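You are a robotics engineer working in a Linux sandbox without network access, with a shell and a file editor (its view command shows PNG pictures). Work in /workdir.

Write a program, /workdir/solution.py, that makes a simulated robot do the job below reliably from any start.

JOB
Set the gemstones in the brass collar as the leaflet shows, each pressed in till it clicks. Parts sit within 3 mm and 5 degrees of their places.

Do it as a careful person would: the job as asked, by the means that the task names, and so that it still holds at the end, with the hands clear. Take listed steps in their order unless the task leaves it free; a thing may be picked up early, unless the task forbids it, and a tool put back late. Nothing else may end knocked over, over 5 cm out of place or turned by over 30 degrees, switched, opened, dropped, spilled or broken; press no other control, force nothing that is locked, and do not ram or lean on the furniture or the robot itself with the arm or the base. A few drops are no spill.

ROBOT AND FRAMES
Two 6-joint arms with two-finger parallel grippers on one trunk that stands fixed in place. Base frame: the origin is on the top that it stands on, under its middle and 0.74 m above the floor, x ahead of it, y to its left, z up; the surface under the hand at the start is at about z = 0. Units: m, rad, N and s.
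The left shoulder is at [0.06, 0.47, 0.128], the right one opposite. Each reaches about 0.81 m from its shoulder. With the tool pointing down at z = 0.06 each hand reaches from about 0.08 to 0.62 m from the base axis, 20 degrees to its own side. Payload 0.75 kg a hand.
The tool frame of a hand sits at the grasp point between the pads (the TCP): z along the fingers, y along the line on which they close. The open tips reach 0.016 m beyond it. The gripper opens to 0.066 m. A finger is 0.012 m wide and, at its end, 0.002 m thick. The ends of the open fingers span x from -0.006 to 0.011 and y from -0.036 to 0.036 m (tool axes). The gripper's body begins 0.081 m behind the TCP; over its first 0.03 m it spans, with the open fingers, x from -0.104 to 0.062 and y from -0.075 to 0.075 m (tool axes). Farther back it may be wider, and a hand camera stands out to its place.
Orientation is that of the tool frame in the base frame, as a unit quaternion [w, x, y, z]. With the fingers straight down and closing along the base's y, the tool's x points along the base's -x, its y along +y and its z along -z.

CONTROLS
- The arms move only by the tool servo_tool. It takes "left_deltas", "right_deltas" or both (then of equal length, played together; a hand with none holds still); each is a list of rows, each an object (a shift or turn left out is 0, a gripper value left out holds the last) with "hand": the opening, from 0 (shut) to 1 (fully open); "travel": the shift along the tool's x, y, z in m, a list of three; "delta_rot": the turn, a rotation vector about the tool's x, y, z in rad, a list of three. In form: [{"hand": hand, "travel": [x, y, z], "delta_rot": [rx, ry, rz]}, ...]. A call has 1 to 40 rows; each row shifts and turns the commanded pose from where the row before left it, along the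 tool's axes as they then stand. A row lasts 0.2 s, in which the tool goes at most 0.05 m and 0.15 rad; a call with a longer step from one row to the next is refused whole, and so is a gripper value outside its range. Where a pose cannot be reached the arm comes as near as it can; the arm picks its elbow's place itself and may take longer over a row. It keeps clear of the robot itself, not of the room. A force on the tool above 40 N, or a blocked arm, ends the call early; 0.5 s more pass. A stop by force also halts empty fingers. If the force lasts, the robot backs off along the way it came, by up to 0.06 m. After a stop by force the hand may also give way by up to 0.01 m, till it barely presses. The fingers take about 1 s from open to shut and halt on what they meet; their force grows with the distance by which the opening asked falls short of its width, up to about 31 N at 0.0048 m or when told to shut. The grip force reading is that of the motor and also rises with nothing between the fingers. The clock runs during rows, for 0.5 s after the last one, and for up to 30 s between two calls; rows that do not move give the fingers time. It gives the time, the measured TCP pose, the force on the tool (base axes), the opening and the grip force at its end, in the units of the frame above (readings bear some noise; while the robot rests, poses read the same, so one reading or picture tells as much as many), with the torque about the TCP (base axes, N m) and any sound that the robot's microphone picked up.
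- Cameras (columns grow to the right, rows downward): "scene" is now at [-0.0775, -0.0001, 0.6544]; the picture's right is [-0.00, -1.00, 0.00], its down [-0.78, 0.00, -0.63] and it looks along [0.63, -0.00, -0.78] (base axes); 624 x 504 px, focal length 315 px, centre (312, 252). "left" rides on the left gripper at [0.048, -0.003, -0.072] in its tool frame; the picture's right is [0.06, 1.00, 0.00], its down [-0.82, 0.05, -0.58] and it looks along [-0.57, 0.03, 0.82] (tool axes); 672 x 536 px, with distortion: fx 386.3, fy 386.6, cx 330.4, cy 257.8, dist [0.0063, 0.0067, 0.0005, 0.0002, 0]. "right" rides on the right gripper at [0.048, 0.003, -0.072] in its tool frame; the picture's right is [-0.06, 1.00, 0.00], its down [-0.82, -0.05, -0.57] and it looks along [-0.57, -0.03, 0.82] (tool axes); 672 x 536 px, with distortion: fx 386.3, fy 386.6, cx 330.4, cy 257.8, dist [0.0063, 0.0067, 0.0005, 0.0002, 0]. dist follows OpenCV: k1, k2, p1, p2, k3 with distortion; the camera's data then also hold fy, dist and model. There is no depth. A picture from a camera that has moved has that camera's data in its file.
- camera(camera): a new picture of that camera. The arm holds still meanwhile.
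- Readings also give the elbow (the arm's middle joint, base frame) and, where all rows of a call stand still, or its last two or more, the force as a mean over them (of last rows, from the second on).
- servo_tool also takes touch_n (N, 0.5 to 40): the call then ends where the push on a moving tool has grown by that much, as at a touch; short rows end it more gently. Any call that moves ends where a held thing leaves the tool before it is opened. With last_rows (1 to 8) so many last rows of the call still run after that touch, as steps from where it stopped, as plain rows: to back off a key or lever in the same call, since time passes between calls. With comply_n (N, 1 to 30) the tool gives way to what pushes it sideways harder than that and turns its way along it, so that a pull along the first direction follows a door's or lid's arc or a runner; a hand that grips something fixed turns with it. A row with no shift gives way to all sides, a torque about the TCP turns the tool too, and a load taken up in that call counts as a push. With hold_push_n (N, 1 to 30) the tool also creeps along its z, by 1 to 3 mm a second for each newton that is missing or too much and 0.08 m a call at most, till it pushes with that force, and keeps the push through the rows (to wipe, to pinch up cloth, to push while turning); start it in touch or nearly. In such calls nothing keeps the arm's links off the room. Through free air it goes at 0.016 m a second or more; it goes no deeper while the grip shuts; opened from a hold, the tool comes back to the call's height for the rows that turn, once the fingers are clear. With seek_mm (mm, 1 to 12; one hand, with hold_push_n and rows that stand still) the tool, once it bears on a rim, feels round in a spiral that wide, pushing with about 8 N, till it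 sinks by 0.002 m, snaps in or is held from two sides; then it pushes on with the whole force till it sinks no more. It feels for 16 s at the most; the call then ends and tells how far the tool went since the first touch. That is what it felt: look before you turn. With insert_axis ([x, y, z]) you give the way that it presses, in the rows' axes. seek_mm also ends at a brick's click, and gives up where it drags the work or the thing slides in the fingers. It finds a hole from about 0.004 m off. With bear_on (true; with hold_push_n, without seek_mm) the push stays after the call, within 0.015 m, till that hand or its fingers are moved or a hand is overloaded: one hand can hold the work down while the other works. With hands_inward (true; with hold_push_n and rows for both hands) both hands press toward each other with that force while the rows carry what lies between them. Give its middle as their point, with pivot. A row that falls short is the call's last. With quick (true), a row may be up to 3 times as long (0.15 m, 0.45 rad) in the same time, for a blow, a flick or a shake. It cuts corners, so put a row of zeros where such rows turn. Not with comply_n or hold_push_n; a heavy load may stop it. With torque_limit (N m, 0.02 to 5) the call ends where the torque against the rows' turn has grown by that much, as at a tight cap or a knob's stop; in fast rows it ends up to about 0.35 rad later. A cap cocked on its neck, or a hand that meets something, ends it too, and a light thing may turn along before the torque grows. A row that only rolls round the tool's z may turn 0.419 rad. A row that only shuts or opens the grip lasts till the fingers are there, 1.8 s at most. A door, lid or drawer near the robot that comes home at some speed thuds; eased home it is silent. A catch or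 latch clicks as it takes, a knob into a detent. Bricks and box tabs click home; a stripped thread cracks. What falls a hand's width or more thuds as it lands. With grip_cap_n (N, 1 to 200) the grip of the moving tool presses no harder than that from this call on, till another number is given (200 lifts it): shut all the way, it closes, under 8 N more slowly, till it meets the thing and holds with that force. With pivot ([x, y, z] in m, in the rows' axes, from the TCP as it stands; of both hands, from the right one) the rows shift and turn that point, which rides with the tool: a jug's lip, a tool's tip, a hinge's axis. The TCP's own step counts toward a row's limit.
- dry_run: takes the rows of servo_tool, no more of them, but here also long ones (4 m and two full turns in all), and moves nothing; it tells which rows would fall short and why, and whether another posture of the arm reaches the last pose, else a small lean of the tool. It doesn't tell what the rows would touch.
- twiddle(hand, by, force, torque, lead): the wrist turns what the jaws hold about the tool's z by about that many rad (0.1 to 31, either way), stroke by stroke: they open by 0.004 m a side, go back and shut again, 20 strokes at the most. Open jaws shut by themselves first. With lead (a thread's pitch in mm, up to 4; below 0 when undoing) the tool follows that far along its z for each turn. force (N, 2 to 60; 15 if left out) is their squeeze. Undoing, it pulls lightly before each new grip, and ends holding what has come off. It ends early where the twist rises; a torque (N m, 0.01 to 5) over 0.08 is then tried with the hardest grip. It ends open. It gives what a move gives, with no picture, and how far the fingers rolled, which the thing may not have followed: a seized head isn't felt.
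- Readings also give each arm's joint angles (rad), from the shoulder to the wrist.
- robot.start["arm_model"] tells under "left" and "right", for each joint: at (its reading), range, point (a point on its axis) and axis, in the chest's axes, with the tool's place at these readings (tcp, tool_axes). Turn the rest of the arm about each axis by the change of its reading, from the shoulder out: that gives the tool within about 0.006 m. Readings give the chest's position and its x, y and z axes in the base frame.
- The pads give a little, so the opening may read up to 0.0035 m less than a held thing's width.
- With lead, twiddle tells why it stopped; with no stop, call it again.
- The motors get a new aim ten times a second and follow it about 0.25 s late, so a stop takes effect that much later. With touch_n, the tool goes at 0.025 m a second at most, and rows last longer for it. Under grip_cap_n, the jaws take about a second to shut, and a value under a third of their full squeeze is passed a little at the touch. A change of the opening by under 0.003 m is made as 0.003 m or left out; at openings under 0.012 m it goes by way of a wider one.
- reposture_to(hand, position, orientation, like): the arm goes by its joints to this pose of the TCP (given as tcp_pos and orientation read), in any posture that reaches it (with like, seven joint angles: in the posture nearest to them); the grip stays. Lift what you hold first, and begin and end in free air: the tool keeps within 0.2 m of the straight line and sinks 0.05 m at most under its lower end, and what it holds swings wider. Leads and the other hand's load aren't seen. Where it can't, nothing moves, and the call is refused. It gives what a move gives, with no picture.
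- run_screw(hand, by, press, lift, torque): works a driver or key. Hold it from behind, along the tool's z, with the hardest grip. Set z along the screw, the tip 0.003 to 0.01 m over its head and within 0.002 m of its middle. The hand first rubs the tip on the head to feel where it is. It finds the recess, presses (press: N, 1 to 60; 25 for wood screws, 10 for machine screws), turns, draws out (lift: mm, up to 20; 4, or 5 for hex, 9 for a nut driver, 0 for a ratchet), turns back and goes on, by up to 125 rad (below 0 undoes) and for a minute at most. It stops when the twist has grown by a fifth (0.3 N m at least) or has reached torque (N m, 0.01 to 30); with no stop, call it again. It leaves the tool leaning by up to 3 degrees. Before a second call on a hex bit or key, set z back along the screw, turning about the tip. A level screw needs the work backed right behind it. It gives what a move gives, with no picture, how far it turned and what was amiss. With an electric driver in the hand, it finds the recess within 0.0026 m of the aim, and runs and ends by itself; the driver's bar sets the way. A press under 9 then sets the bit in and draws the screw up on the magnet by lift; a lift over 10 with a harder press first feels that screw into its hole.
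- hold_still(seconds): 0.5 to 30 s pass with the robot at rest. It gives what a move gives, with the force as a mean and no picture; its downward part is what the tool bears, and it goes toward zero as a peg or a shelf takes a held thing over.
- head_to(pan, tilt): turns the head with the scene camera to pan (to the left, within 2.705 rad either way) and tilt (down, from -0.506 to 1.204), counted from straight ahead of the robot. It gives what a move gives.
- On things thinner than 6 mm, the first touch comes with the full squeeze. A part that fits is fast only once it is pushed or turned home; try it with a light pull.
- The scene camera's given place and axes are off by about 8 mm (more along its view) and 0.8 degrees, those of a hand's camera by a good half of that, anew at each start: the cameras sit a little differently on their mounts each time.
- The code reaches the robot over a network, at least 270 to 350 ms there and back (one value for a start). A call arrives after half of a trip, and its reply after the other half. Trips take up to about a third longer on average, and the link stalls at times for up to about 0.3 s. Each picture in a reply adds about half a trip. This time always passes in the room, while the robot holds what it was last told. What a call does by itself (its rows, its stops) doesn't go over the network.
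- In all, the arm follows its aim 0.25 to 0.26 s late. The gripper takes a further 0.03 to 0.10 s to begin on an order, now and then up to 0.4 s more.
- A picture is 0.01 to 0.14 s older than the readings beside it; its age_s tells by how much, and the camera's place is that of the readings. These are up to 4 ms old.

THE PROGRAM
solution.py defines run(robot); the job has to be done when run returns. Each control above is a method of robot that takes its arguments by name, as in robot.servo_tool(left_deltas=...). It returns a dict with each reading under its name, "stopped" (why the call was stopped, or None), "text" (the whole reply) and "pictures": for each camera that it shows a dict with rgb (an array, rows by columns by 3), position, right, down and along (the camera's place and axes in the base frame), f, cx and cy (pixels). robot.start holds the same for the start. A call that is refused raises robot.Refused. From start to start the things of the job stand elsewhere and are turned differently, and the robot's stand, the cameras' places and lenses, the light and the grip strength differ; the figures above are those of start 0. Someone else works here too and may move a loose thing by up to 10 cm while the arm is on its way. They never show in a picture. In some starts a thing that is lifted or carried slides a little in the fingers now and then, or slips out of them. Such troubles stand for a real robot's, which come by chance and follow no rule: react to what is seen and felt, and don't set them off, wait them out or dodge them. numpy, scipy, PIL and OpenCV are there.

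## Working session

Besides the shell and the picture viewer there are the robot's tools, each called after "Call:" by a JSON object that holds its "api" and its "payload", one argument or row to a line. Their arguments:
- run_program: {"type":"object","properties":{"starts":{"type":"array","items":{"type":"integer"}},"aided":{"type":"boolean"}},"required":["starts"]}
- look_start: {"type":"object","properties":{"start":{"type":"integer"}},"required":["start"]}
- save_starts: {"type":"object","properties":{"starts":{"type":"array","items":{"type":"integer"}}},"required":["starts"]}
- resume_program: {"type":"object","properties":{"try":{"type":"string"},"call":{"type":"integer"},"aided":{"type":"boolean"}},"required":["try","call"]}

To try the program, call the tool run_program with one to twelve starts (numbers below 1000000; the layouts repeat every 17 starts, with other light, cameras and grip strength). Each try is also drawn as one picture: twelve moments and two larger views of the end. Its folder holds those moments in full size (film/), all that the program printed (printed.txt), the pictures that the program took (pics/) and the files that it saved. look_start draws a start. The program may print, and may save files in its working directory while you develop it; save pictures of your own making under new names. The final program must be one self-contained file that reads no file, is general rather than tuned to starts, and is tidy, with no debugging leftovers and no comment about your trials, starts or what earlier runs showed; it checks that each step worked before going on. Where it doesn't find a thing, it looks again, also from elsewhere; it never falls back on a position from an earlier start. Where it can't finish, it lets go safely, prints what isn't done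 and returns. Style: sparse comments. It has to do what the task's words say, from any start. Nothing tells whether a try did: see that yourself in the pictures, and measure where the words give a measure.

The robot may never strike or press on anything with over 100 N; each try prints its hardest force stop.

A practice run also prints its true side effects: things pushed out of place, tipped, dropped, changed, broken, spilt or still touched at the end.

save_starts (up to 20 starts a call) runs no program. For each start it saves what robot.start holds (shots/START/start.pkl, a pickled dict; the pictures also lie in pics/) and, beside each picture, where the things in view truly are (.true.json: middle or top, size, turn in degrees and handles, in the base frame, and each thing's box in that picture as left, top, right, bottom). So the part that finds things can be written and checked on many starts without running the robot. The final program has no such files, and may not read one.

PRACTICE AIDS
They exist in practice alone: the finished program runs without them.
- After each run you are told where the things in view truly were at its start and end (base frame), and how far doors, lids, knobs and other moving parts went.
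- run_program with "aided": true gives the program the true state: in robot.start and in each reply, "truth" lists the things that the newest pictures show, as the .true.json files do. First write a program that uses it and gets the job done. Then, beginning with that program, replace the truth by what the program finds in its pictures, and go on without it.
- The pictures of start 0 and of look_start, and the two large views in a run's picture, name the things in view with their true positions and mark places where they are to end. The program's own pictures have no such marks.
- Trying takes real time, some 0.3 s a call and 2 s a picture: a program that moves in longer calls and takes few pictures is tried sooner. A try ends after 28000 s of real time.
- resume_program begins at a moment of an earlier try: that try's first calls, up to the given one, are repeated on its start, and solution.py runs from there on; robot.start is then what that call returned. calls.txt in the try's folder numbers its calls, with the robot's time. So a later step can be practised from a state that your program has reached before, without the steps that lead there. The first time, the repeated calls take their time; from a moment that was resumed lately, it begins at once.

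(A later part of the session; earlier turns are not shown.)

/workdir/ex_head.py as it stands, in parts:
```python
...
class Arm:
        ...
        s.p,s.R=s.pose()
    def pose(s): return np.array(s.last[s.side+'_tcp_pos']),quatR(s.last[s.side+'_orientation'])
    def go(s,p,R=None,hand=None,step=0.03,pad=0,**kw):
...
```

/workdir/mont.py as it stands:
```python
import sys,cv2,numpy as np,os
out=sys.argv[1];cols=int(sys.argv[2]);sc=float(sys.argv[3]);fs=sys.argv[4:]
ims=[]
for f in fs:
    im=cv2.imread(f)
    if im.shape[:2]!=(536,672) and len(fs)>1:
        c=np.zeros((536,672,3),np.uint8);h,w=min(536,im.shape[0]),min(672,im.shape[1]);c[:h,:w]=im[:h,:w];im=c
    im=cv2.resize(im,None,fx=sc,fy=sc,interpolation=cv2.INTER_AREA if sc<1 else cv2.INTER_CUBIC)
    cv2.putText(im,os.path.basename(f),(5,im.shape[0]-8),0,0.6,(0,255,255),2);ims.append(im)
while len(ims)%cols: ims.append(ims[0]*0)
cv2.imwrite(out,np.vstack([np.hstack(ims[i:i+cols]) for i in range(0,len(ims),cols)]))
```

Call:
{"api": "run_program", "payload": {
  "starts": [5],
  "aided": true
}}

```text
start 5: the program ran to its end; ended at 246 s after 179 calls; force stops 0; side effects: none; picture: runs/004_start5/film.png
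truly, at the start (base frame, m): red gemstone middle [0.252, 0.294, 0.014], turned -87.0 degrees; white gemstone middle [0.079, -0.176, 0.012], turned -79.0 degrees; white gemstone middle [0.093, -0.25, 0.012], turned -79.0 degrees; blue gemstone middle [0.313, 0.242, 0.013], turned -87.0 degrees; blue gemstone middle [0.191, 0.342, 0.013], turned -87.0 degrees; white gemstone middle [0.135, -0.177, 0.012], turned -79.0 degrees; white gemstone middle [0.149, -0.25, 0.012], turned -79.0 degrees; green gemstone middle [0.307, 0.349, 0.012], turned -87.0 degrees; green gemstone middle [0.197, 0.236, 0.012], turned -87.0 degrees; white gemstone middle [0.191, -0.177, 0.012], turned -79.0 degrees; white gemstone middle [0.205, -0.25, 0.012], turned -79.0 degrees; green gemstone middle [0.255, 0.238, 0.012], turned -87.0 degrees; green gemstone middle [0.249, 0.349, 0.012], turned -87.0 degrees; brass collar middle [0.263, 0.01, 0.024], turned -90.0 degrees; leaflet middle [0.523, 0.27, 0.133], turned -100.0 degrees; large stone tray middle [0.252, 0.294, 0.006], turned -87.0 degrees
truly, at the end (base frame, m): red gemstone middle [0.252, 0.294, 0.014], turned -87.0 degrees; white gemstone middle [0.079, -0.176, 0.012], turned -79.0 degrees; white gemstone middle [0.093, -0.25, 0.012], turned -79.0 degrees; blue gemstone middle [0.313, 0.242, 0.013], turned -87.0 degrees; blue gemstone middle [0.191, 0.342, 0.013], turned -87.0 degrees; white gemstone middle [0.135, -0.177, 0.012], turned -79.0 degrees; white gemstone middle [0.149, -0.25, 0.012], turned -79.0 degrees; green gemstone middle [0.307, 0.349, 0.012], turned -87.0 degrees; green gemstone middle [0.197, 0.236, 0.012], turned -87.0 degrees; white gemstone middle [0.191, -0.177, 0.012], turned -79.0 degrees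; white gemstone middle [0.205, -0.25, 0.012], turned -79.0 degrees; green gemstone middle [0.255, 0.238, 0.012], turned -87.0 degrees; green gemstone middle [0.249, 0.349, 0.012], turned -87.0 degrees; large stone tray middle [0.252, 0.294, 0.006], turned -87.0 degrees; small stone tray middle [0.144, -0.221, 0.006], turned -79.0 degrees; leaflet middle [0.523, 0.27, 0.133], turned -100.0 degrees
3, 15.3, -2.0] 0.066 206.5 
right cmd [230. -52.  60.] err [-1.6 -1.3 -8.8] [-1.38  0.34  0.  ] [0.3, 2.6, -3.2] 0.066 207.8 
right cmd [230. -50.  60.] err [-0.6 -1.5 -6.6] [-1.03  0.23  0.  ] [-1.3, -4.7, -5.3] 0.066 209.0 
right cmd [230. -50.  62.] err [-0.6 -1.4 -8. ] [-1.03  0.23  0.  ] [-1.3, -4.7, -5.6] 0.066 210.3 
right cmd [230. -50.  64.] err [-0.8 -1.9 -9.4] [-1.15  0.23  0.  ] [-0.5, -2.3, -6.3] 0.066 211.7 
right cmd [230. -50.  66.] err [ -1.   -2.2 -10.9] [-1.26  0.23  0.  ] [-0.4, -2.3, -6.2] 0.066 212.9 
right cmd [230. -50.  68.] err [ -0.6  -1.1 -10.3] [-1.26  0.23  0.  ] [0.3, 0.3, -6.1] 0.066 214.2 
right cmd [230. -50.  70.] err [-0.2 -0.3 -9.8] [-1.15  0.34  0.  ] [-1.4, -3.3, -5.8] 0.066 215.6 
right cmd [230. -50.  72.] err [ -0.1  -0.1 -11.4] [-1.15  0.23  0.  ] [1.7, 3.1, -5.8] 0.066 216.8 
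right cmd [230. -50.  70.] err [-0.3 -0.1 -8.9] [-1.15  0.23  0.  ] [1.8, 4.2, -4.9] 0.066 218.1 
right cmd [230. -50.  68.] err [-0.2  0.2 -6.8] [-1.03  0.23  0.  ] [4.6, 13.4, -0.3] 0.066 219.4 
right cmd [230. -50.  66.] err [ 0.   0.4 -4.8] [-0.92  0.11  0.  ] [4.7, 11.3, 0.3] 0.066 220.6 
right cmd [230. -50.  64.] err [-0.1  0.2 -3.7] [-0.8   0.11  0.  ] [3.8, 10.4, 0.1] 0.066 221.9 
right cmd [230. -50.  62.] err [ 0.2  0.6 -3.1] [-0.57  0.    0.  ] [3.4, 10.7, 1.3] 0.066 223.2 
right cmd [230. -50.  60.] err [ 0.  -0.1 -2.3] [-0.57  0.    0.  ] [3.9, 10.5, 1.0] 0.066 224.6 
right cmd [230. -50.  58.] err [ 0.3  0.5 -0.4] [-0.34 -0.11  0.  ] [2.3, 7.2, 1.2] 0.066 225.9 
right cmd [230. -50.  56.] err [0.5 0.8 1.4] [-0.23 -0.23  0.  ] [2.9, 7.1, 2.8] 0.066 227.2 
right cmd [230. -50.  58.] err [ 0.4  0.7 -0.7] [-0.23 -0.11  0.  ] [0.3, -0.5, -2.1] 0.066 228.5 
right cmd [230. -50.  60.] err [ 0.2  0.1 -2.5] [-0.34 -0.11  0.  ] [-0.8, -3.3, -4.3] 0.066 229.8 
right cmd [230. -50.  60.] err [ 0.2  0.3 -2.1] [-0.34 -0.11  0.  ] [0.0, -2.4, -2.5] 0.066 231.9 
right cmd [230. -50.  60.] err [ 0.1  0.5 -1.9] [-0.34 -0.11  0.  ] [-0.9, -0.8, -2.3] 0.066 234.0 
right cmd [230. -50.  60.] err [ 0.1  0.6 -1.7] [-0.34 -0.11  0.  ] [-0.3, -1.1, -2.6] 0.066 236.1 
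right cmd [230. -50.  60.] err [ 0.1  0.7 -1.4] [-0.34 -0.11  0.  ] [0.1, -0.7, -2.4] 0.066 238.2 
right cmd [230. -50.  60.] err [ 0.4  0.7 -1.1] [-0.34 -0.11  0.  ] [0.5, -0.5, -2.2] 0.066 240.3 
right cmd [230. -50.  60.] err [ 0.4  0.8 -1. ] [-0.34 -0.11  0.  ] [0.9, -0.3, -1.8] 0.066 242.4 
right cmd [ 250. -350.  200.] err [3.5 3.1 0.1] [0.34 0.23 0.11] [7.6, 5.3, 1.8] 0.066 245.8
```

```bash
cd /workdir; cat runs/004_start5/printed.txt | cut -c1-170 | head -130; ls runs/004_start5/pics/*.png | wc -l; cd runs/004_start5/pics;  python3 ../../../mont.py /workdir/tmp/a.png 4 0.7 $(ls *_left.png | sed -n 2,12p) $(ls *_right.png | sed -n 2,12p)
```

```text
right cmd [ 250. -350.  200.] err [-1.1  1.4 -0.5] [0.46 0.57 0.11] [7.5, 6.4, 4.5] 0.066 3.0 
left cmd [200.  60. 200.] err [0.9 5.9 1.1] [ 0.69 -0.23  0.11] [-4.2, 15.0, -4.9] 0.066 6.5 
left cmd [160.  10. 160.] err [-0.8  4.8 -1.6] [ 0.8  -0.34  0.11] [-3.7, 16.2, -3.7] 0.066 9.2 
left cmd [160.  40. 100.] err [ -0.7  -0.1 -12.9] [2.06 0.   0.23] [2.9, -17.9, -0.1] 0.066 11.9 
left cmd [220.  60. 100.] err [  0.1   0.1 -11.3] [1.95 0.23 0.23] [6.1, -17.2, -1.4] 0.066 14.7 
left cmd [260.  80.  70.] err [ 2.  -1.1  4.2] [ 0.34 -0.34  0.11] [0.5, -2.2, 3.5] 0.066 17.2 
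left cmd [300.  80.  70.] err [-1.6  2.7  1.7] [ 0.33 -0.09 -0.06] [-8.1, 12.5, -1.3] 0.066 20.3 
left cmd [260.  80. 100.] err [  2.3  -1.  -11.3] [1.21 0.12 0.4 ] [8.3, -14.3, -2.3] 0.066 24.1 
left cmd [260. 130. 140.] err [ 0.3 -2.3 -9.7] [1.29 0.21 0.08] [7.6, -14.4, 0.2] 0.066 26.8 
left cmd [200.  40.  60.] err [ 0.7  4.3 -1.5] [ 0.63 -0.29 -0.06] [-5.3, 12.5, 0.9] 0.066 29.9 
left cmd [210.  60.  60.] err [  0.1   1.1 -12.7] [ 1.74  0.08 -0.49] [5.3, -16.5, -2.0] 0.066 35.5 
left cmd [230.  70.  60.] err [  0.5   0.7 -11.3] [1.6  0.23 0.  ] [4.7, -13.2, -3.3] 0.066 39.2 
left cmd [232.  70.  60.] err [  0.3   1.7 -11.2] [ 1.6   0.23 -0.11] [1.2, -6.5, -3.9] 0.066 41.1 
left cmd [234.  70.  60.] err [ -0.5   2.4 -10.9] [ 1.6   0.23 -0.11] [-0.3, -2.1, -4.5] 0.066 42.4 
left cmd [236.  70.  60.] err [ -1.    2.7 -10.5] [ 1.49  0.23 -0.11] [-0.9, 0.9, -5.2] 0.066 44.3 
left cmd [238.  70.  60.] err [ -1.3   3.9 -10. ] [ 1.6   0.34 -0.11] [-3.0, 6.8, -6.1] 0.066 45.5 
left cmd [240.  70.  60.] err [-2.1  3.2 -8.3] [ 1.49  0.23 -0.11] [-3.5, 6.5, -5.9] 0.066 47.4 
left cmd [242.  70.  60.] err [-2.2  3.6 -7.6] [ 1.49  0.23 -0.11] [-3.2, 7.1, -5.0] 0.066 48.7 
left cmd [240.  70.  60.] err [-0.1  3.2 -7.1] [ 1.38  0.23 -0.11] [1.2, 0.1, -3.4] 0.066 50.6 
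left cmd [238.  70.  60.] err [ 0.9  2.4 -6.6] [ 1.38  0.23 -0.11] [2.9, -3.7, -0.8] 0.066 51.9 
left cmd [236.  70.  60.] err [ 1.1  1.8 -6.7] [ 1.38  0.23 -0.23] [4.5, -8.8, 0.3] 0.066 53.7 
left cmd [234.  70.  60.] err [ 1.3  1.9 -7.1] [ 1.49  0.23 -0.23] [5.8, -12.3, 0.1] 0.066 55.0 
left cmd [232.  70.  60.] err [ 1.5  1.4 -7.3] [ 1.49  0.23 -0.11] [5.0, -10.3, -0.8] 0.066 56.8 
left cmd [230.  70.  60.] err [ 1.9  1.4 -7.5] [ 1.49  0.23 -0.11] [6.6, -12.6, -0.2] 0.066 58.2 
left cmd [228.  70.  60.] err [ 2.4  1.8 -8. ] [ 1.6   0.23 -0.11] [7.7, -12.8, -1.1] 0.066 60.2 
left cmd [226.  70.  60.] err [ 2.   2.4 -9.4] [ 1.83  0.34 -0.11] [6.0, -13.8, -1.5] 0.066 61.5 
left cmd [228.  70.  60.] err [-0.4  2.1 -9.3] [ 1.72  0.34 -0.11] [3.2, -8.9, -0.6] 0.066 63.3 
left cmd [230.  70.  60.] err [-0.9  2.8 -9.1] [1.72 0.34 0.  ] [1.2, -4.9, -3.2] 0.066 64.6 
left cmd [230.  72.  60.] err [-0.6  1.5 -9.5] [1.72 0.34 0.  ] [6.0, -14.4, -0.3] 0.066 66.4 
left cmd [230.  74.  60.] err [ -0.7   1.8 -11.4] [1.95 0.34 0.  ] [5.2, -15.0, -1.8] 0.066 67.8 
left cmd [230.  76.  60.] err [ -0.9   0.9 -11.6] [1.95 0.34 0.  ] [6.6, -16.2, -2.2] 0.066 69.7 
left cmd [230.  78.  60.] err [ -0.8   0.8 -12. ] [1.95 0.34 0.  ] [6.5, -15.6, -2.1] 0.066 71.0 
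left cmd [230.  80.  60.] err [ -1.1   1.1 -11.9] [ 1.95  0.34 -0.11] [5.6, -15.1, -1.5] 0.066 72.9 
left cmd [230.  82.  60.] err [ -1.3   1.2 -10.8] [ 1.95  0.34 -0.11] [6.7, -14.7, -1.1] 0.066 74.3 
left cmd [230.  80.  60.] err [ -1.2   3.4 -10.6] [ 1.83  0.34 -0.11] [-0.4, 0.3, -6.0] 0.066 76.1 
left cmd [230.  78.  60.] err [ -1.2   4.9 -10.1] [ 1.83  0.34 -0.11] [-0.2, 0.2, -4.3] 0.066 77.4 
left cmd [230.  76.  60.] err [-0.7  5.2 -8.6] [ 1.49  0.23 -0.11] [-2.2, 8.0, -4.2] 0.066 79.3 
left cmd [230.  74.  60.] err [ 0.1  3.5 -4.6] [ 1.03  0.   -0.11] [-2.1, 7.3, -3.3] 0.066 80.5 
left cmd [230.  72.  60.] err [ 0.8  3.4 -3. ] [ 0.57 -0.11 -0.23] [-4.3, 11.2, -3.0] 0.066 82.4 
left cmd [230.  70.  60.] err [ 1.7  3.1 -0.2] [ 0.34 -0.34 -0.23] [-5.0, 13.9, -2.2] 0.066 83.7 
left cmd [230.  68.  60.] err [0.6 3.8 0.5] [ 0.34 -0.34 -0.11] [-6.0, 13.7, -1.8] 0.066 85.5 
left cmd [230.  66.  60.] err [1.4 4.  1.4] [ 0.23 -0.34 -0.11] [-5.3, 14.4, -1.9] 0.066 86.8 
left cmd [230.  68.  60.] err [1.5 1.6 1.6] [ 0.23 -0.34 -0.11] [-1.8, 6.0, 1.2] 0.066 88.7 
left cmd [230.  70.  60.] err [ 1.4 -0.3  1.4] [ 0.23 -0.34 -0.11] [2.1, -4.4, 3.5] 0.066 90.0 
left cmd [230.  70.  62.] err [ 1.3  0.  -1. ] [ 0.23 -0.34 -0.11] [-0.2, -2.1, 1.4] 0.066 91.8 
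left cmd [230.  70.  64.] err [ 1.2  0.8 -2.9] [ 0.34 -0.23 -0.11] [-2.9, 4.7, -1.7] 0.066 93.1 
left cmd [230.  70.  66.] err [ 0.7  1.3 -4.9] [ 0.69 -0.11 -0.11] [-1.1, 2.5, -3.1] 0.066 94.9 
left cmd [230.  70.  68.] err [ 0.6  2.3 -6.7] [ 0.92  0.   -0.11] [-2.3, 4.3, -3.0] 0.066 96.2 
left cmd [230.  70.  70.] err [ 0.2  2.9 -8.1] [ 1.26  0.11 -0.11] [-1.5, 4.6, -4.7] 0.066 98.2 
left cmd [230.  70.  72.] err [ 0.   3.  -9.7] [ 1.26  0.11 -0.11] [-0.9, 5.1, -5.1] 0.066 99.5 
left cmd [230.  70.  70.] err [ 0.1  2.6 -7.2] [ 1.15  0.11 -0.11] [-1.4, 2.7, -3.1] 0.066 101.3 
left cmd [230.  70.  68.] err [ 0.3  2.6 -4.6] [ 1.15  0.11 -0.11] [-1.3, 2.0, -1.5] 0.066 102.7 
left cmd [230.  70.  66.] err [ 0.6  1.7 -2.6] [ 0.92  0.   -0.11] [0.0, 0.6, 0.6] 0.066 104.5 
left cmd [230.  70.  64.] err [ 0.8  0.5 -0.4] [ 0.57 -0.11 -0.11] [1.9, -2.4, 1.3] 0.066 105.8 
left cmd [230.  70.  62.] err [ 1.5 -0.8  1.1] [ 0.23 -0.34 -0.23] [2.7, -4.6, 4.8] 0.066 107.7 
left cmd [230.  70.  60.] err [ 1.3 -1.1  2.5] [ 0.11 -0.34 -0.23] [3.0, -5.2, 4.5] 0.066 108.9 
left cmd [230.  70.  58.] err [ 1.7 -1.4  3.4] [-0.11 -0.46 -0.23] [1.3, -3.6, 5.5] 0.066 110.8 
left cmd [230.  70.  56.] err [ 1.8 -1.6  4.3] [-0.23 -0.46 -0.11] [-0.3, -2.6, 4.9] 0.066 112.1 
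left cmd [230.  70.  58.] err [ 1.7 -1.1  1.5] [-0.11 -0.46 -0.11] [1.6, -3.9, 3.0] 0.066 114.0 
left cmd [230.  70.  60.] err [ 1.5 -0.6 -0.8] [ 0.   -0.34 -0.11] [0.5, -3.0, 0.5] 0.066 115.3 
left cmd [230.  70.  60.] err [ 1.4 -0.2 -1.2] [ 0.11 -0.46 -0.11] [-0.4, 0.7, -0.3] 0.066 118.0 
left cmd [230.  70.  60.] err [ 1.3 -0.1 -1.4] [ 0.23 -0.34 -0.11] [0.2, 0.9, 0.2] 0.066 120.1 
left cmd [230.  70.  60.] err [ 1.2  0.1 -1.5] [ 0.23 -0.34 -0.11] [-0.5, 1.3, 0.4] 0.066 122.2 
left cmd [230.  70.  60.] err [ 1.2  0.2 -1.6] [ 0.34 -0.34 -0.11] [-0.2, 1.5, 0.2] 0.066 124.3 
left cmd [230.  70.  60.] err [ 1.1  0.3 -1.7] [ 0.34 -0.34 -0.11] [-0.6, 1.5, -0.2] 0.066 126.4 
left cmd [230.  70.  60.] err [ 0.9  0.5 -1.7] [ 0.34 -0.34 -0.11] [-0.2, 0.8, 0.1] 0.066 128.5 
left cmd [250. 350. 200.] err [ 1.7 -1.9 -0.6] [ 0.11  0.11 -0.23] [8.6, -6.6, 3.1] 0.066 131.6 
right cmd [200. -40. 200.] err [-1.4 -3.7  3.9] [ 0.8  -0.34  0.  ] [-5.0, -14.8, -6.2] 0.066 135.2 
right cmd [160.  10. 160.] err [ 0.  -4.3  3.9] [ 0.23 -0.23  0.  ] [-3.2, -16.0, -3.2] 0.066 137.9 
right cmd [160. -20. 100.] err [-0.4 -0.7 -9.2] [-1.26  0.11 -0.11] [3.0, 16.6, -0.4] 0.066 140.6 
right cmd [220. -40. 100.] err [ 2.6 -1.2 -9. ] [-1.26  0.23  0.  ] [5.6, 16.4, -0.2] 0.066 143.2 
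right cmd [260. -60.  70.] err [-0.9 -0.3  0.3] [ 0.   -0.11  0.  ] [3.5, 8.4, 1.8] 0.066 145.7 
right cmd [300. -60.  70.] err [-1.8  0.7  4.5] [ 0.56 -0.33 -0.16] [-7.4, -11.6, -2.0] 0.066 148.7 
right cmd [260. -60. 100.] err [  1.5  -0.1 -10.7] [-0.8   0.35 -0.56] [8.0, 14.6, -0.9] 0.066 152.6 
right cmd [ 260. -110.  140.] err [ 1.3  2.2 -7.6] [-0.71  0.43 -0.16] [5.0, 9.8, -2.3] 0.066 155.2 
right cmd [200. -20.  60.] err [ 0.9 -3.2  4.3] [0.   0.   0.06] [-3.7, -12.3, 0.8] 0.066 158.3 
right cmd [210. -40.  60.] err [-0.7 -0.5 -9.3] [-1.23  0.09  0.49] [4.3, 15.6, -1.8] 0.066 163.9 
right cmd [230. -50.  60.] err [-1.1  1.2 -9.4] [-1.15  0.23  0.  ] [4.7, 14.6, -2.8] 0.066 167.5 
right cmd [232. -50.  60.] err [-1.7  0.5 -9.3] [-1.15  0.23  0.  ] [3.4, 10.7, -3.5] 0.066 169.4 
right cmd [234. -50.  60.] err [-1.7 -0.4 -8.9] [-1.15  0.23  0.  ] [2.3, 6.1, -4.3] 0.066 170.6 
right cmd [236. -50.  60.] err [-2.1 -1.2 -8.7] [-1.03  0.23  0.11] [-0.3, 2.4, -4.9] 0.066 171.9 
right cmd [238. -50.  60.] err [-2.4 -1.6 -8. ] [-1.03  0.23  0.11] [-2.8, -4.6, -5.5] 0.066 173.2 
right cmd [240. -50.  60.] err [-2.1 -1.3 -7.3] [-0.92  0.11  0.11] [-3.1, -5.6, -5.4] 0.066 174.5 
right cmd [242. -50.  60.] err [-1.8 -1.2 -5.5] [-0.69  0.11  0.11] [-3.1, -5.8, -4.6] 0.066 175.7 
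right cmd [240. -50.  60.] err [ 0.3 -1.1 -5.3] [-0.57  0.11  0.  ] [1.7, 4.8, -1.6] 0.066 177.0 
right cmd [238. -50.  60.] err [ 2.3 -1.1 -5.1] [-0.57  0.11  0.  ] [1.9, 1.5, -2.4] 0.066 178.3 
right cmd [236. -50.  60.] err [ 2.1 -0.  -5.3] [-0.57  0.    0.11] [4.3, 7.2, -1.4] 0.066 179.6 
right cmd [234. -50.  60.] err [ 2.1  0.4 -5.5] [-0.57  0.    0.11] [4.1, 8.1, -1.7] 0.066 180.9 
right cmd [232. -50.  60.] err [ 1.8 -1.1 -7.2] [-1.03  0.23  0.11] [5.4, 12.9, -0.9] 0.066 182.2 
right cmd [230. -50.  60.] err [ 1.9 -0.8 -7.4] [-1.03  0.23  0.  ] [6.4, 13.7, -0.6] 0.066 183.4 
right cmd [228. -50.  60.] err [ 2.9 -0.5 -7.1] [-1.03  0.23  0.  ] [6.9, 12.6, -0.9] 0.066 184.7 
right cmd [226. -50.  60.] err [ 3.   0.1 -7.2] [-1.03  0.23  0.  ] [5.9, 12.8, -1.2] 0.066 186.0 
right cmd [228. -50.  60.] err [ 0.8  0.1 -7.1] [-1.03  0.23  0.  ] [3.9, 8.5, -2.3] 0.066 187.3 
right cmd [230. -50.  60.] err [-0.9 -0.  -6.9] [-1.03  0.23  0.  ] [0.1, 0.1, -2.9] 0.066 188.6 
right cmd [230. -48.  60.] err [-0.6 -1.1 -5.6] [-0.8   0.11  0.  ] [-2.0, -5.8, -4.2] 0.066 189.9 
right cmd [230. -46.  60.] err [ 0.4 -0.4 -2.9] [-0.34  0.    0.  ] [-3.1, -8.5, -4.5] 0.066 191.1 
right cmd [230. -44.  60.] err [ 0.4 -1.1 -1.1] [-0.34 -0.11  0.  ] [-3.3, -10.9, -3.2] 0.066 192.4 
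right cmd [230. -42.  60.] err [ 0.6 -1.6  0.8] [-0.11 -0.23  0.  ] [-4.5, -11.0, -2.8] 0.066 193.7 
right cmd [230. -40.  60.] err [ 1.2 -1.4  3.2] [ 0.23 -0.34  0.  ] [-3.9, -11.9, -2.0] 0.066 195.0 
right cmd [230. -38.  60.] err [ 1.6 -1.1  4.7] [ 0.34 -0.46  0.  ] [-5.1, -13.3, -1.3] 0.066 196.2 
right cmd [230. -40.  60.] err [1.3 1.1 4.6] [ 0.34 -0.46  0.  ] [-0.9, -0.1, 2.4] 0.066 197.5 
right cmd [230. -42.  60.] err [0.7 2.  3.6] [ 0.11 -0.34  0.  ] [2.6, 5.8, 3.6] 0.066 198.8 
right cmd [230. -44.  60.] err [-0.5  0.9  0.4] [-0.34 -0.11  0.  ] [2.3, 8.9, 2.6] 0.066 200.1 
right cmd [230. -46.  60.] err [-1.   1.  -2.6] [-0.57  0.    0.  ] [3.2, 9.6, 2.1] 0.066 201.3 
right cmd [230. -48.  60.] err [-0.5  0.7 -4.8] [-0.8   0.11  0.  ] [3.8, 11.6, -0.5] 0.066 202.7 
right cmd [230. -50.  60.] err [-0.1  1.4 -5.5] [-0.92  0.11  0.  ] [5.6, 13.3, 0.0] 0.066 203.9 
right cmd [230. -52.  60.] err [-1.1  0.2 -9.1] [-1.38  0.34  0.  ] [6.2, 15.5, -0.9] 0.066 205.2 
right cmd [230. -54.  60.] err [-1.7  0.7 -8.9] [-1.38  0.34  0.  ] [6.3, 15.3, -2.0] 0.066 206.5 
right cmd [230. -52.  60.] err [-1.6 -1.3 -8.8] [-1.38  0.34  0.  ] [0.3, 2.6, -3.2] 0.066 207.8 
right cmd [230. -50.  60.] err [-0.6 -1.5 -6.6] [-1.03  0.23  0.  ] [-1.3, -4.7, -5.3] 0.066 209.0 
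right cmd [230. -50.  62.] err [-0.6 -1.4 -8. ] [-1.03  0.23  0.  ] [-1.3, -4.7, -5.6] 0.066 210.3 
right cmd [230. -50.  64.] err [-0.8 -1.9 -9.4] [-1.15  0.23  0.  ] [-0.5, -2.3, -6.3] 0.066 211.7 
right cmd [230. -50.  66.] err [ -1.   -2.2 -10.9] [-1.26  0.23  0.  ] [-0.4, -2.3, -6.2] 0.066 212.9 
right cmd [230. -50.  68.] err [ -0.6  -1.1 -10.3] [-1.26  0.23  0.  ] [0.3, 0.3, -6.1] 0.066 214.2 
right cmd [230. -50.  70.] err [-0.2 -0.3 -9.8] [-1.15  0.34  0.  ] [-1.4, -3.3, -5.8] 0.066 215.6 
right cmd [230. -50.  72.] err [ -0.1  -0.1 -11.4] [-1.15  0.23  0.  ] [1.7, 3.1, -5.8] 0.066 216.8 
right cmd [230. -50.  70.] err [-0.3 -0.1 -8.9] [-1.15  0.23  0.  ] [1.8, 4.2, -4.9] 0.066 218.1 
right cmd [230. -50.  68.] err [-0.2  0.2 -6.8] [-1.03  0.23  0.  ] [4.6, 13.4, -0.3] 0.066 219.4 
right cmd [230. -50.  66.] err [ 0.   0.4 -4.8] [-0.92  0.11  0.  ] [4.7, 11.3, 0.3] 0.066 220.6 
right cmd [230. -50.  64.] err [-0.1  0.2 -3.7] [-0.8   0.11  0.  ] [3.8, 10.4, 0.1] 0.066 221.9 
right cmd [230. -50.  62.] err [ 0.2  0.6 -3.1] [-0.57  0.    0.  ] [3.4, 10.7, 1.3] 0.066 223.2 
right cmd [230. -50.  60.] err [ 0.  -0.1 -2.3] [-0.57  0.    0.  ] [3.9, 10.5, 1.0] 0.066 224.6 
right cmd [230. -50.  58.] err [ 0.3  0.5 -0.4] [-0.34 -0.11  0.  ] [2.3, 7.2, 1.2] 0.066 225.9 
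right cmd [230. -50.  56.] err [0.5 0.8 1.4] [-0.23 -0.23  0.  ] [2.9, 7.1, 2.8] 0.066 227.2 
right cmd [230. -50.  58.] err [ 0.4  0.7 -0.7] [-0.23 -0.11  0.  ] [0.3, -0.5, -2.1] 0.066 228.5 
right cmd [230. -50.  60.] err [ 0.2  0.1 -2.5] [-0.34 -0.11  0.  ] [-0.8, -3.3, -4.3] 0.066 229.8 
right cmd [230. -50.  60.] err [ 0.2  0.3 -2.1] [-0.34 -0.11  0.  ] [0.0, -2.4, -2.5] 0.066 231.9 
right cmd [230. -50.  60.] err [ 0.1  0.5 -1.9] [-0.34 -0.11  0.  ] [-0.9, -0.8, -2.3] 0.066 234.0 
right cmd [230. -50.  60.] err [ 0.1  0.6 -1.7] [-0.34 -0.11  0.  ] [-0.3, -1.1, -2.6] 0.066 236.1 
right cmd [230. -50.  60.] err [ 0.1  0.7 -1.4] [-0.34 -0.11  0.  ] [0.1, -0.7, -2.4] 0.066 238.2 
49
```

View /workdir/tmp/a.png

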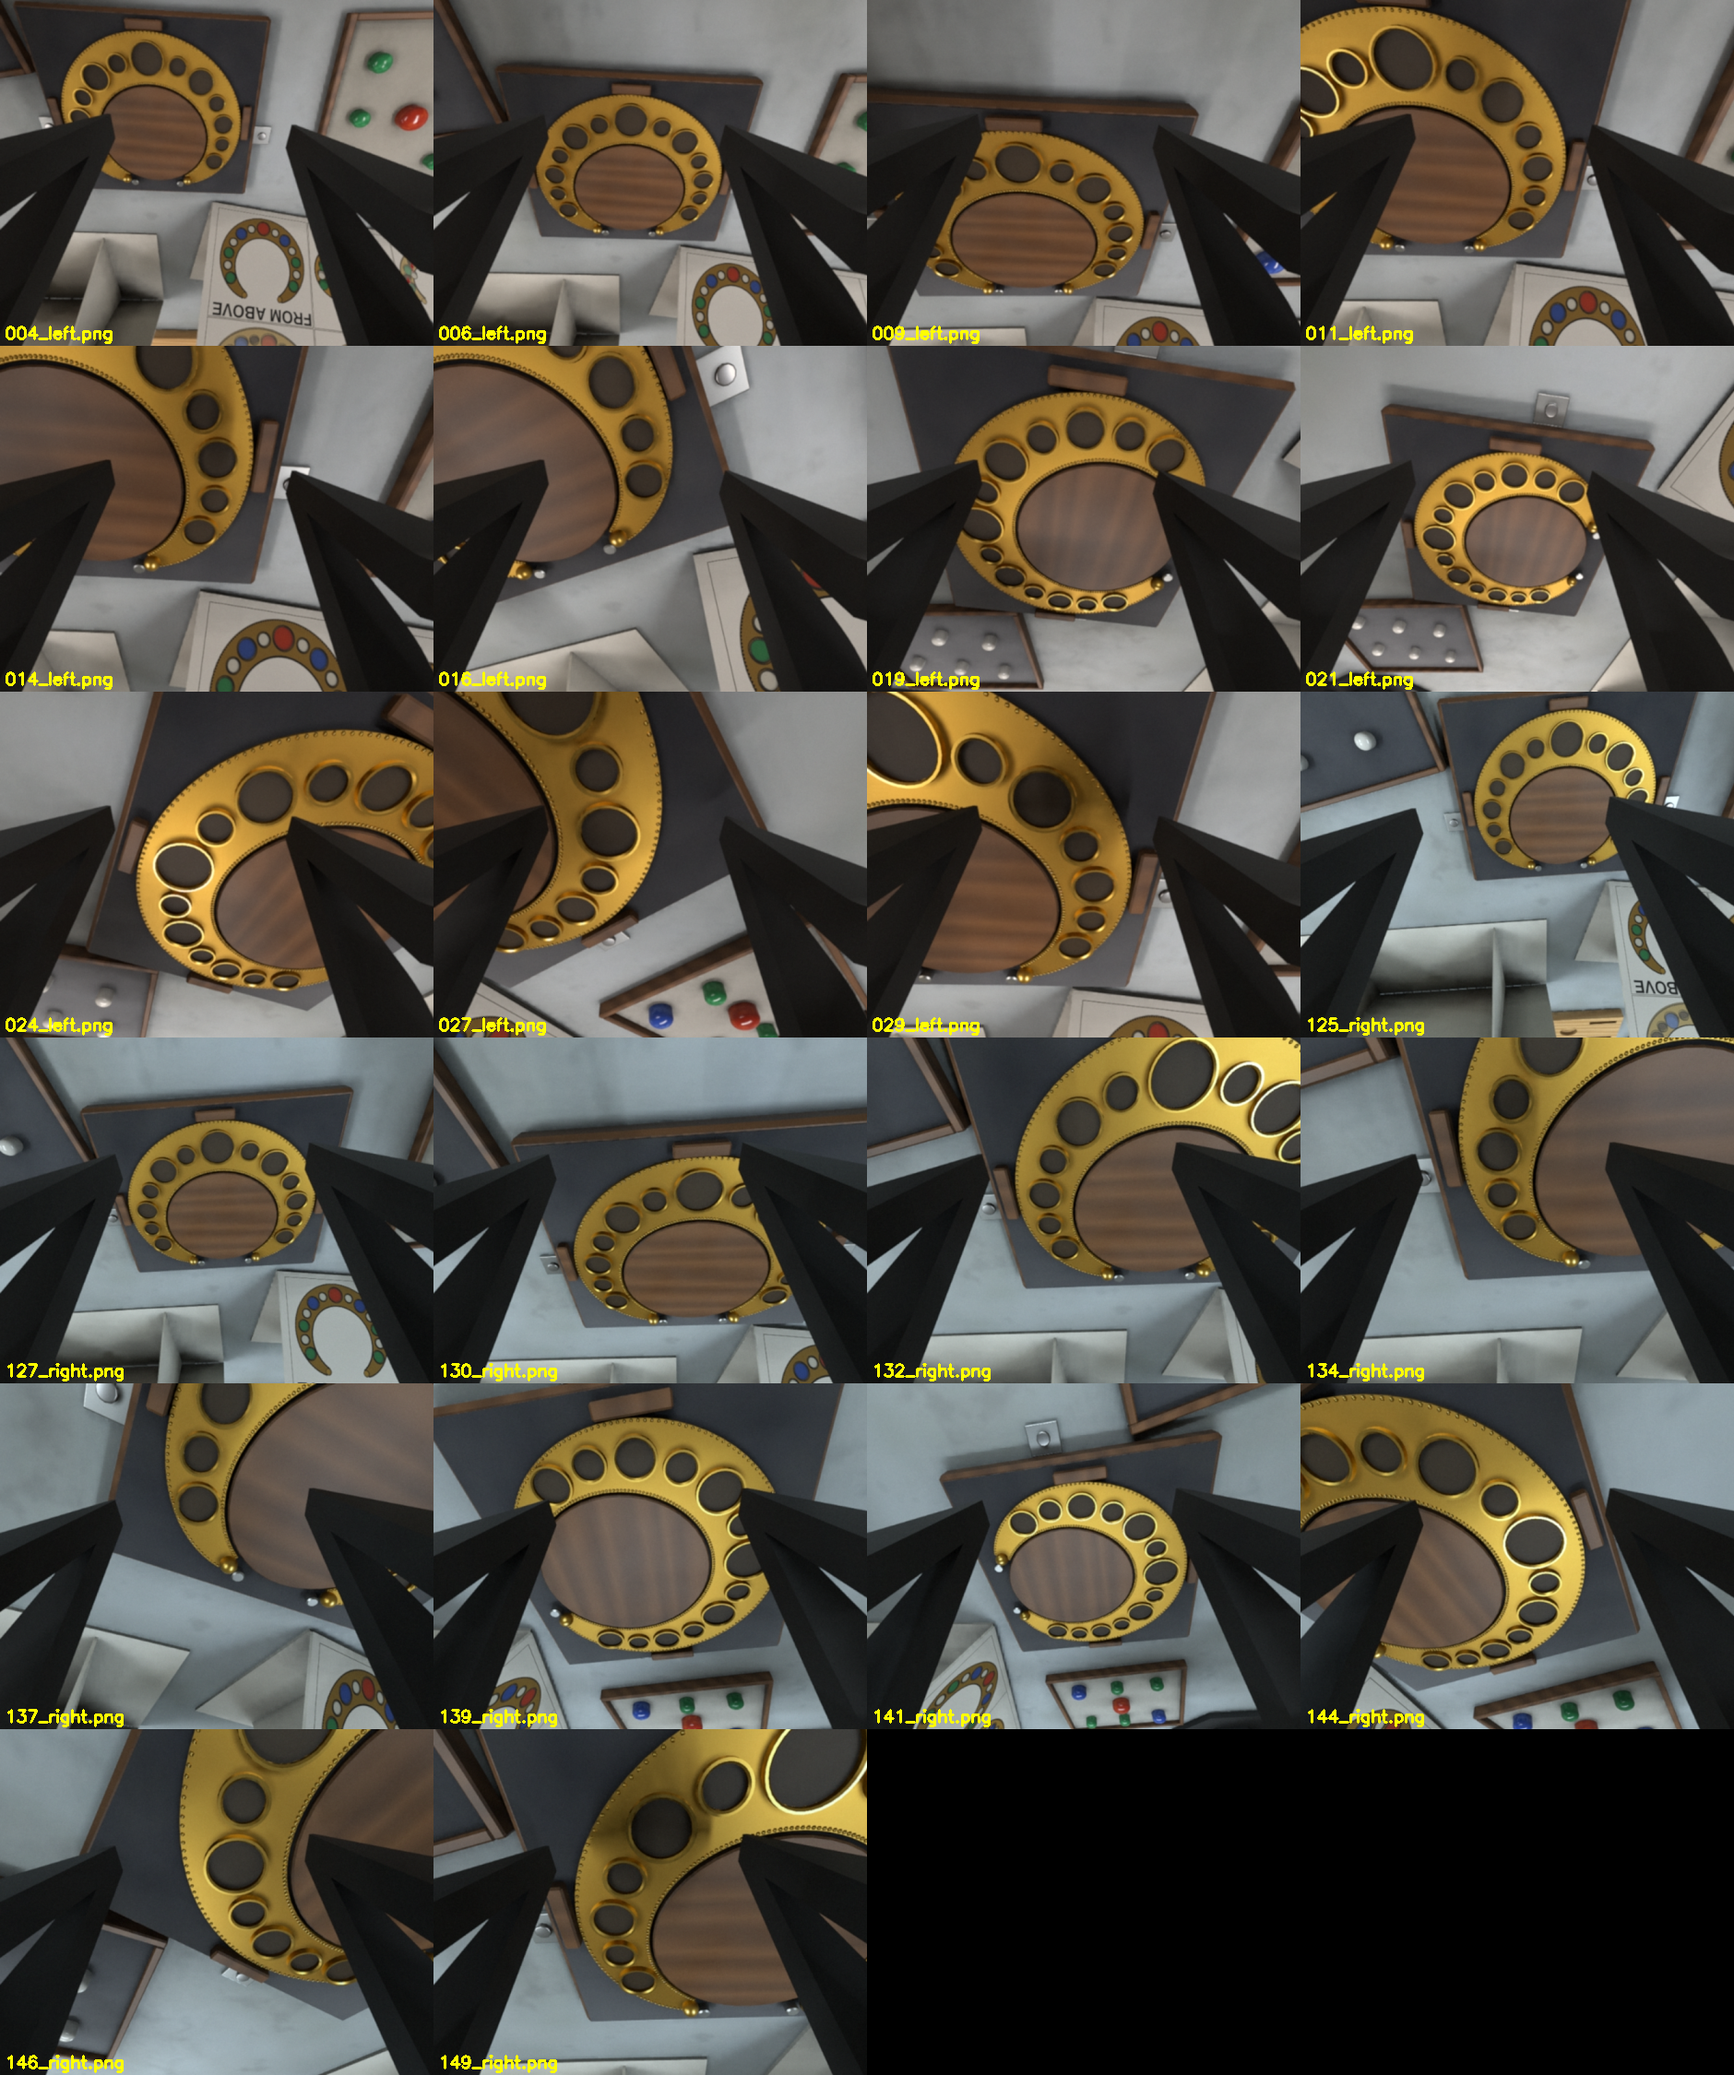

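```bash
cd /workdir; cat > kin.py <<'EOF'
import numpy as np
from scipy.spatial.transform import Rotation as Rot
def quatR(q): return Rot.from_quat([q[1],q[2],q[3],q[0]]).as_matrix()
def rotv(v): return Rot.from_rotvec(v).as_matrix()
def logR(R): return Rot.from_matrix(R).as_rotvec()
J6=[0,1,3,4,5,6]
class Kin:
    def __init__(s,start,side):
        m=start['arm_model'][side]
        s.at=np.array(m['at'])[J6];s.pt=np.array(m['point'])[J6];s.ax=np.array(m['axis'])[J6]
        s.ax/=np.linalg.norm(s.ax,axis=1)[:,None]
        s.tcp=np.array(m['tcp']);s.R0=Rot.from_matrix(np.array(m['tool_axes']).T).as_matrix()
        s.base=np.array([0,0,0.128])
    def fk(s,q,jac=False):
        R=np.eye(3);t=np.zeros(3);P=[];A=[]
        for i in range(6):
            P.append(R@s.pt[i]+t);A.append(R@s.ax[i])
            Ri=rotv(s.ax[i]*(q[i]-s.at[i]))
            t=t+R@(s.pt[i]-Ri@s.pt[i]);R=R@Ri
        p=R@s.tcp+t
        if jac:
            P=np.array(P);A=np.array(A)
            return p+s.base,R@s.R0,np.vstack([np.cross(A,p-P).T,A.T])
        return p+s.base,R@s.R0
    def ik(s,p,R,q):
        q=np.array(q,float)
        for _ in range(30):
            a,B,J=s.fk(q,True)
            e=np.r_[p-a,logR(R@B.T)]
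            if np.abs(e).max()<1e-7:break
            q+=np.clip(np.linalg.solve(J.T@J+1e-7*np.eye(6),J.T@e),-.3,.3)
        return q
EOF
cat > an1.py <<'EOF'
import pickle,sys
from kin import *
import matplotlib; matplotlib.use('Agg'); import matplotlib.pyplot as plt
L=pickle.load(open('runs/004_start5/log.pkl','rb'))
fig,ax=plt.subplots(6,2,figsize=(18,14))
for c,side in enumerate(('left','right')):
    K=Kin(L[0],side);Q=[];C=[];E=[];T=[]
    for l in L:
        if 'cmd' in l and l['cmd'][0]==side:
            q=np.array(l[side+'_joint angles'])[J6];p,R=K.fk(q)
            E.append(np.r_[(p-l[side+'_tcp_pos'])*1000,np.degrees(logR(R@quatR(l[side+'_orientation']).T))])
            Q.append(q);C.append(K.ik(l['cmd'][1],l['cmd'][2],q));T.append(l['t'])
    Q=np.array(Q);C=np.array(C);E=np.array(E)
    print(E.mean(0).round(2),E.std(0).round(2))
    print(((Q-C)*1000).round(0)[:13])
    for j in range(6):
        ax[j,c].plot((Q[11:-1,j]-C[11,j])*1000,'.-');ax[j,c].plot((C[11:-1,j]-C[11,j])*1000,'.-');ax[j,c].grid()
plt.tight_layout();plt.savefig('tmp/a.png',dpi=80)
EOF
python3 an1.py
```

```text
Traceback (most recent call last):
  File "/workdir/an1.py", line 3, in <module>
    import matplotlib; matplotlib.use('Agg'); import matplotlib.pyplot as plt
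    ^^^^^^^^^^^^^^^^^
ModuleNotFoundError: No module named 'matplotlib'
```

```bash
cd /workdir; cat > plot.py <<'EOF'
import numpy as np,cv2
COL=[(200,60,0),(0,120,255),(0,160,0),(0,0,200),(160,0,160),(0,0,0)]
def panel(series,w=800,h=200,title='',x=None):
    im=np.full((h,w,3),255,np.uint8)
    ys=np.concatenate([np.asarray(s,float) for s in series]);lo,hi=np.nanmin(ys),np.nanmax(ys);hi+=1e-9
    for k in range(5):
        v=lo+(hi-lo)*k/4;y=int(h-10-(h-25)*k/4);cv2.line(im,(50,y),(w,y),(220,220,220));cv2.putText(im,f'{v:.1f}',(2,y+4),0,0.4,(0,0,0))
    for s,c in zip(series,COL*3):
        s=np.asarray(s,float);xx=np.arange(len(s)) if x is None else np.asarray(x,float)
        X=55+(w-65)*(xx-xx.min())/max(1e-9,xx.max()-xx.min());Y=h-10-(h-25)*(s-lo)/(hi-lo)
        P=np.c_[X,Y].astype(np.int32);cv2.polylines(im,[P],False,c,1,cv2.LINE_AA)
        for p in P: cv2.circle(im,tuple(map(int,p)),2,c,-1)
    cv2.putText(im,title,(60,12),0,0.45,(0,0,0));return im
EOF
cat > an1.py <<'EOF'
import pickle,sys
from kin import *
from plot import *
L=pickle.load(open('runs/004_start5/log.pkl','rb'))
cols=[]
for c,side in enumerate(('left','right')):
    K=Kin(L[0],side);Q=[];C=[];E=[];T=[]
    for l in L:
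        if 'cmd' in l and l['cmd'][0]==side:
            q=np.array(l[side+'_joint angles'])[J6];p,R=K.fk(q)
            E.append(np.r_[(p-l[side+'_tcp_pos'])*1000,np.degrees(logR(R@quatR(l[side+'_orientation']).T))])
            Q.append(q);C.append(K.ik(l['cmd'][1],l['cmd'][2],q));T.append(l['t'])
    Q=np.array(Q);C=np.array(C);E=np.array(E)
    print(E.mean(0).round(2),E.std(0).round(2))
    print(((Q-C)*1000).round(0)[:13])
    a=11+c
    cols.append(np.vstack([panel([(Q[a:-1,j]-C[a,j])*1000,(C[a:-1,j]-C[a,j])*1000],title=f'{side} j{j}',h=170) for j in range(6)]))
cv2.imwrite('tmp/a.png',np.hstack(cols))
EOF
python3 an1.py
```

```text
[ 0.11  0.07 -0.05 -0.   -0.01 -0.01] [0.23 0.2  0.33 0.06 0.05 0.05]
[[ -5. -11.  13.  -8.  10.  -2.]
 [  3.  -9.  19.  -8.   4.   5.]
 [  5.  36. -11.  -8.  11.  12.]
 [  4.  33. -10. -10.  10.   8.]
 [  1.   2. -18. -10.  18.   5.]
 [  2.  -9.   8.  -7.   5.   4.]
 [ -1.  30.  -6.  -7.  -5.  11.]
 [  6.  30.  -5.  -7.  -2.   7.]
 [ -1.  -4.  11.  -9.   2.   1.]
 [  3.  34.  -5. -11.   2.  -2.]
 [  2.  30.  -7.  -8.   4.   5.]
 [  1.  28.  -4.  -8.   3.   3.]
 [  2.  23.   0.  -8.   1.   3.]]
[-0.18  0.05 -0.02 -0.    0.01 -0.  ] [0.32 0.27 0.35 0.08 0.05 0.05]
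[[ -3.   3.  -1.  11.   3.  -5.]
 [  1. -25.  26.  -1. -15.   0.]
 [ -0. -20.  20.  -3.  -4.   1.]
 [  2.  20.  -1.  -4.   3.   3.]
 [ -4.  22.  -4.  -4.   4.  -3.]
 [  2.  -4.   3.  -1.  -1.   3.]
 [  4. -12.   4.  -1.  -3.   8.]
 [ -3.  22.   3.   0. -10.   7.]
 [ -1.  22.  -7.   0.  -3.   2.]
 [ -4. -15.   9.  -0.   4.  -3.]
 [  2.  23.  -5.  -4.   4.  -5.]
 [  4.  27.  -9.  -4.   1.   5.]
 [  7.  23.  -5.  -4.  -1.   8.]]
```

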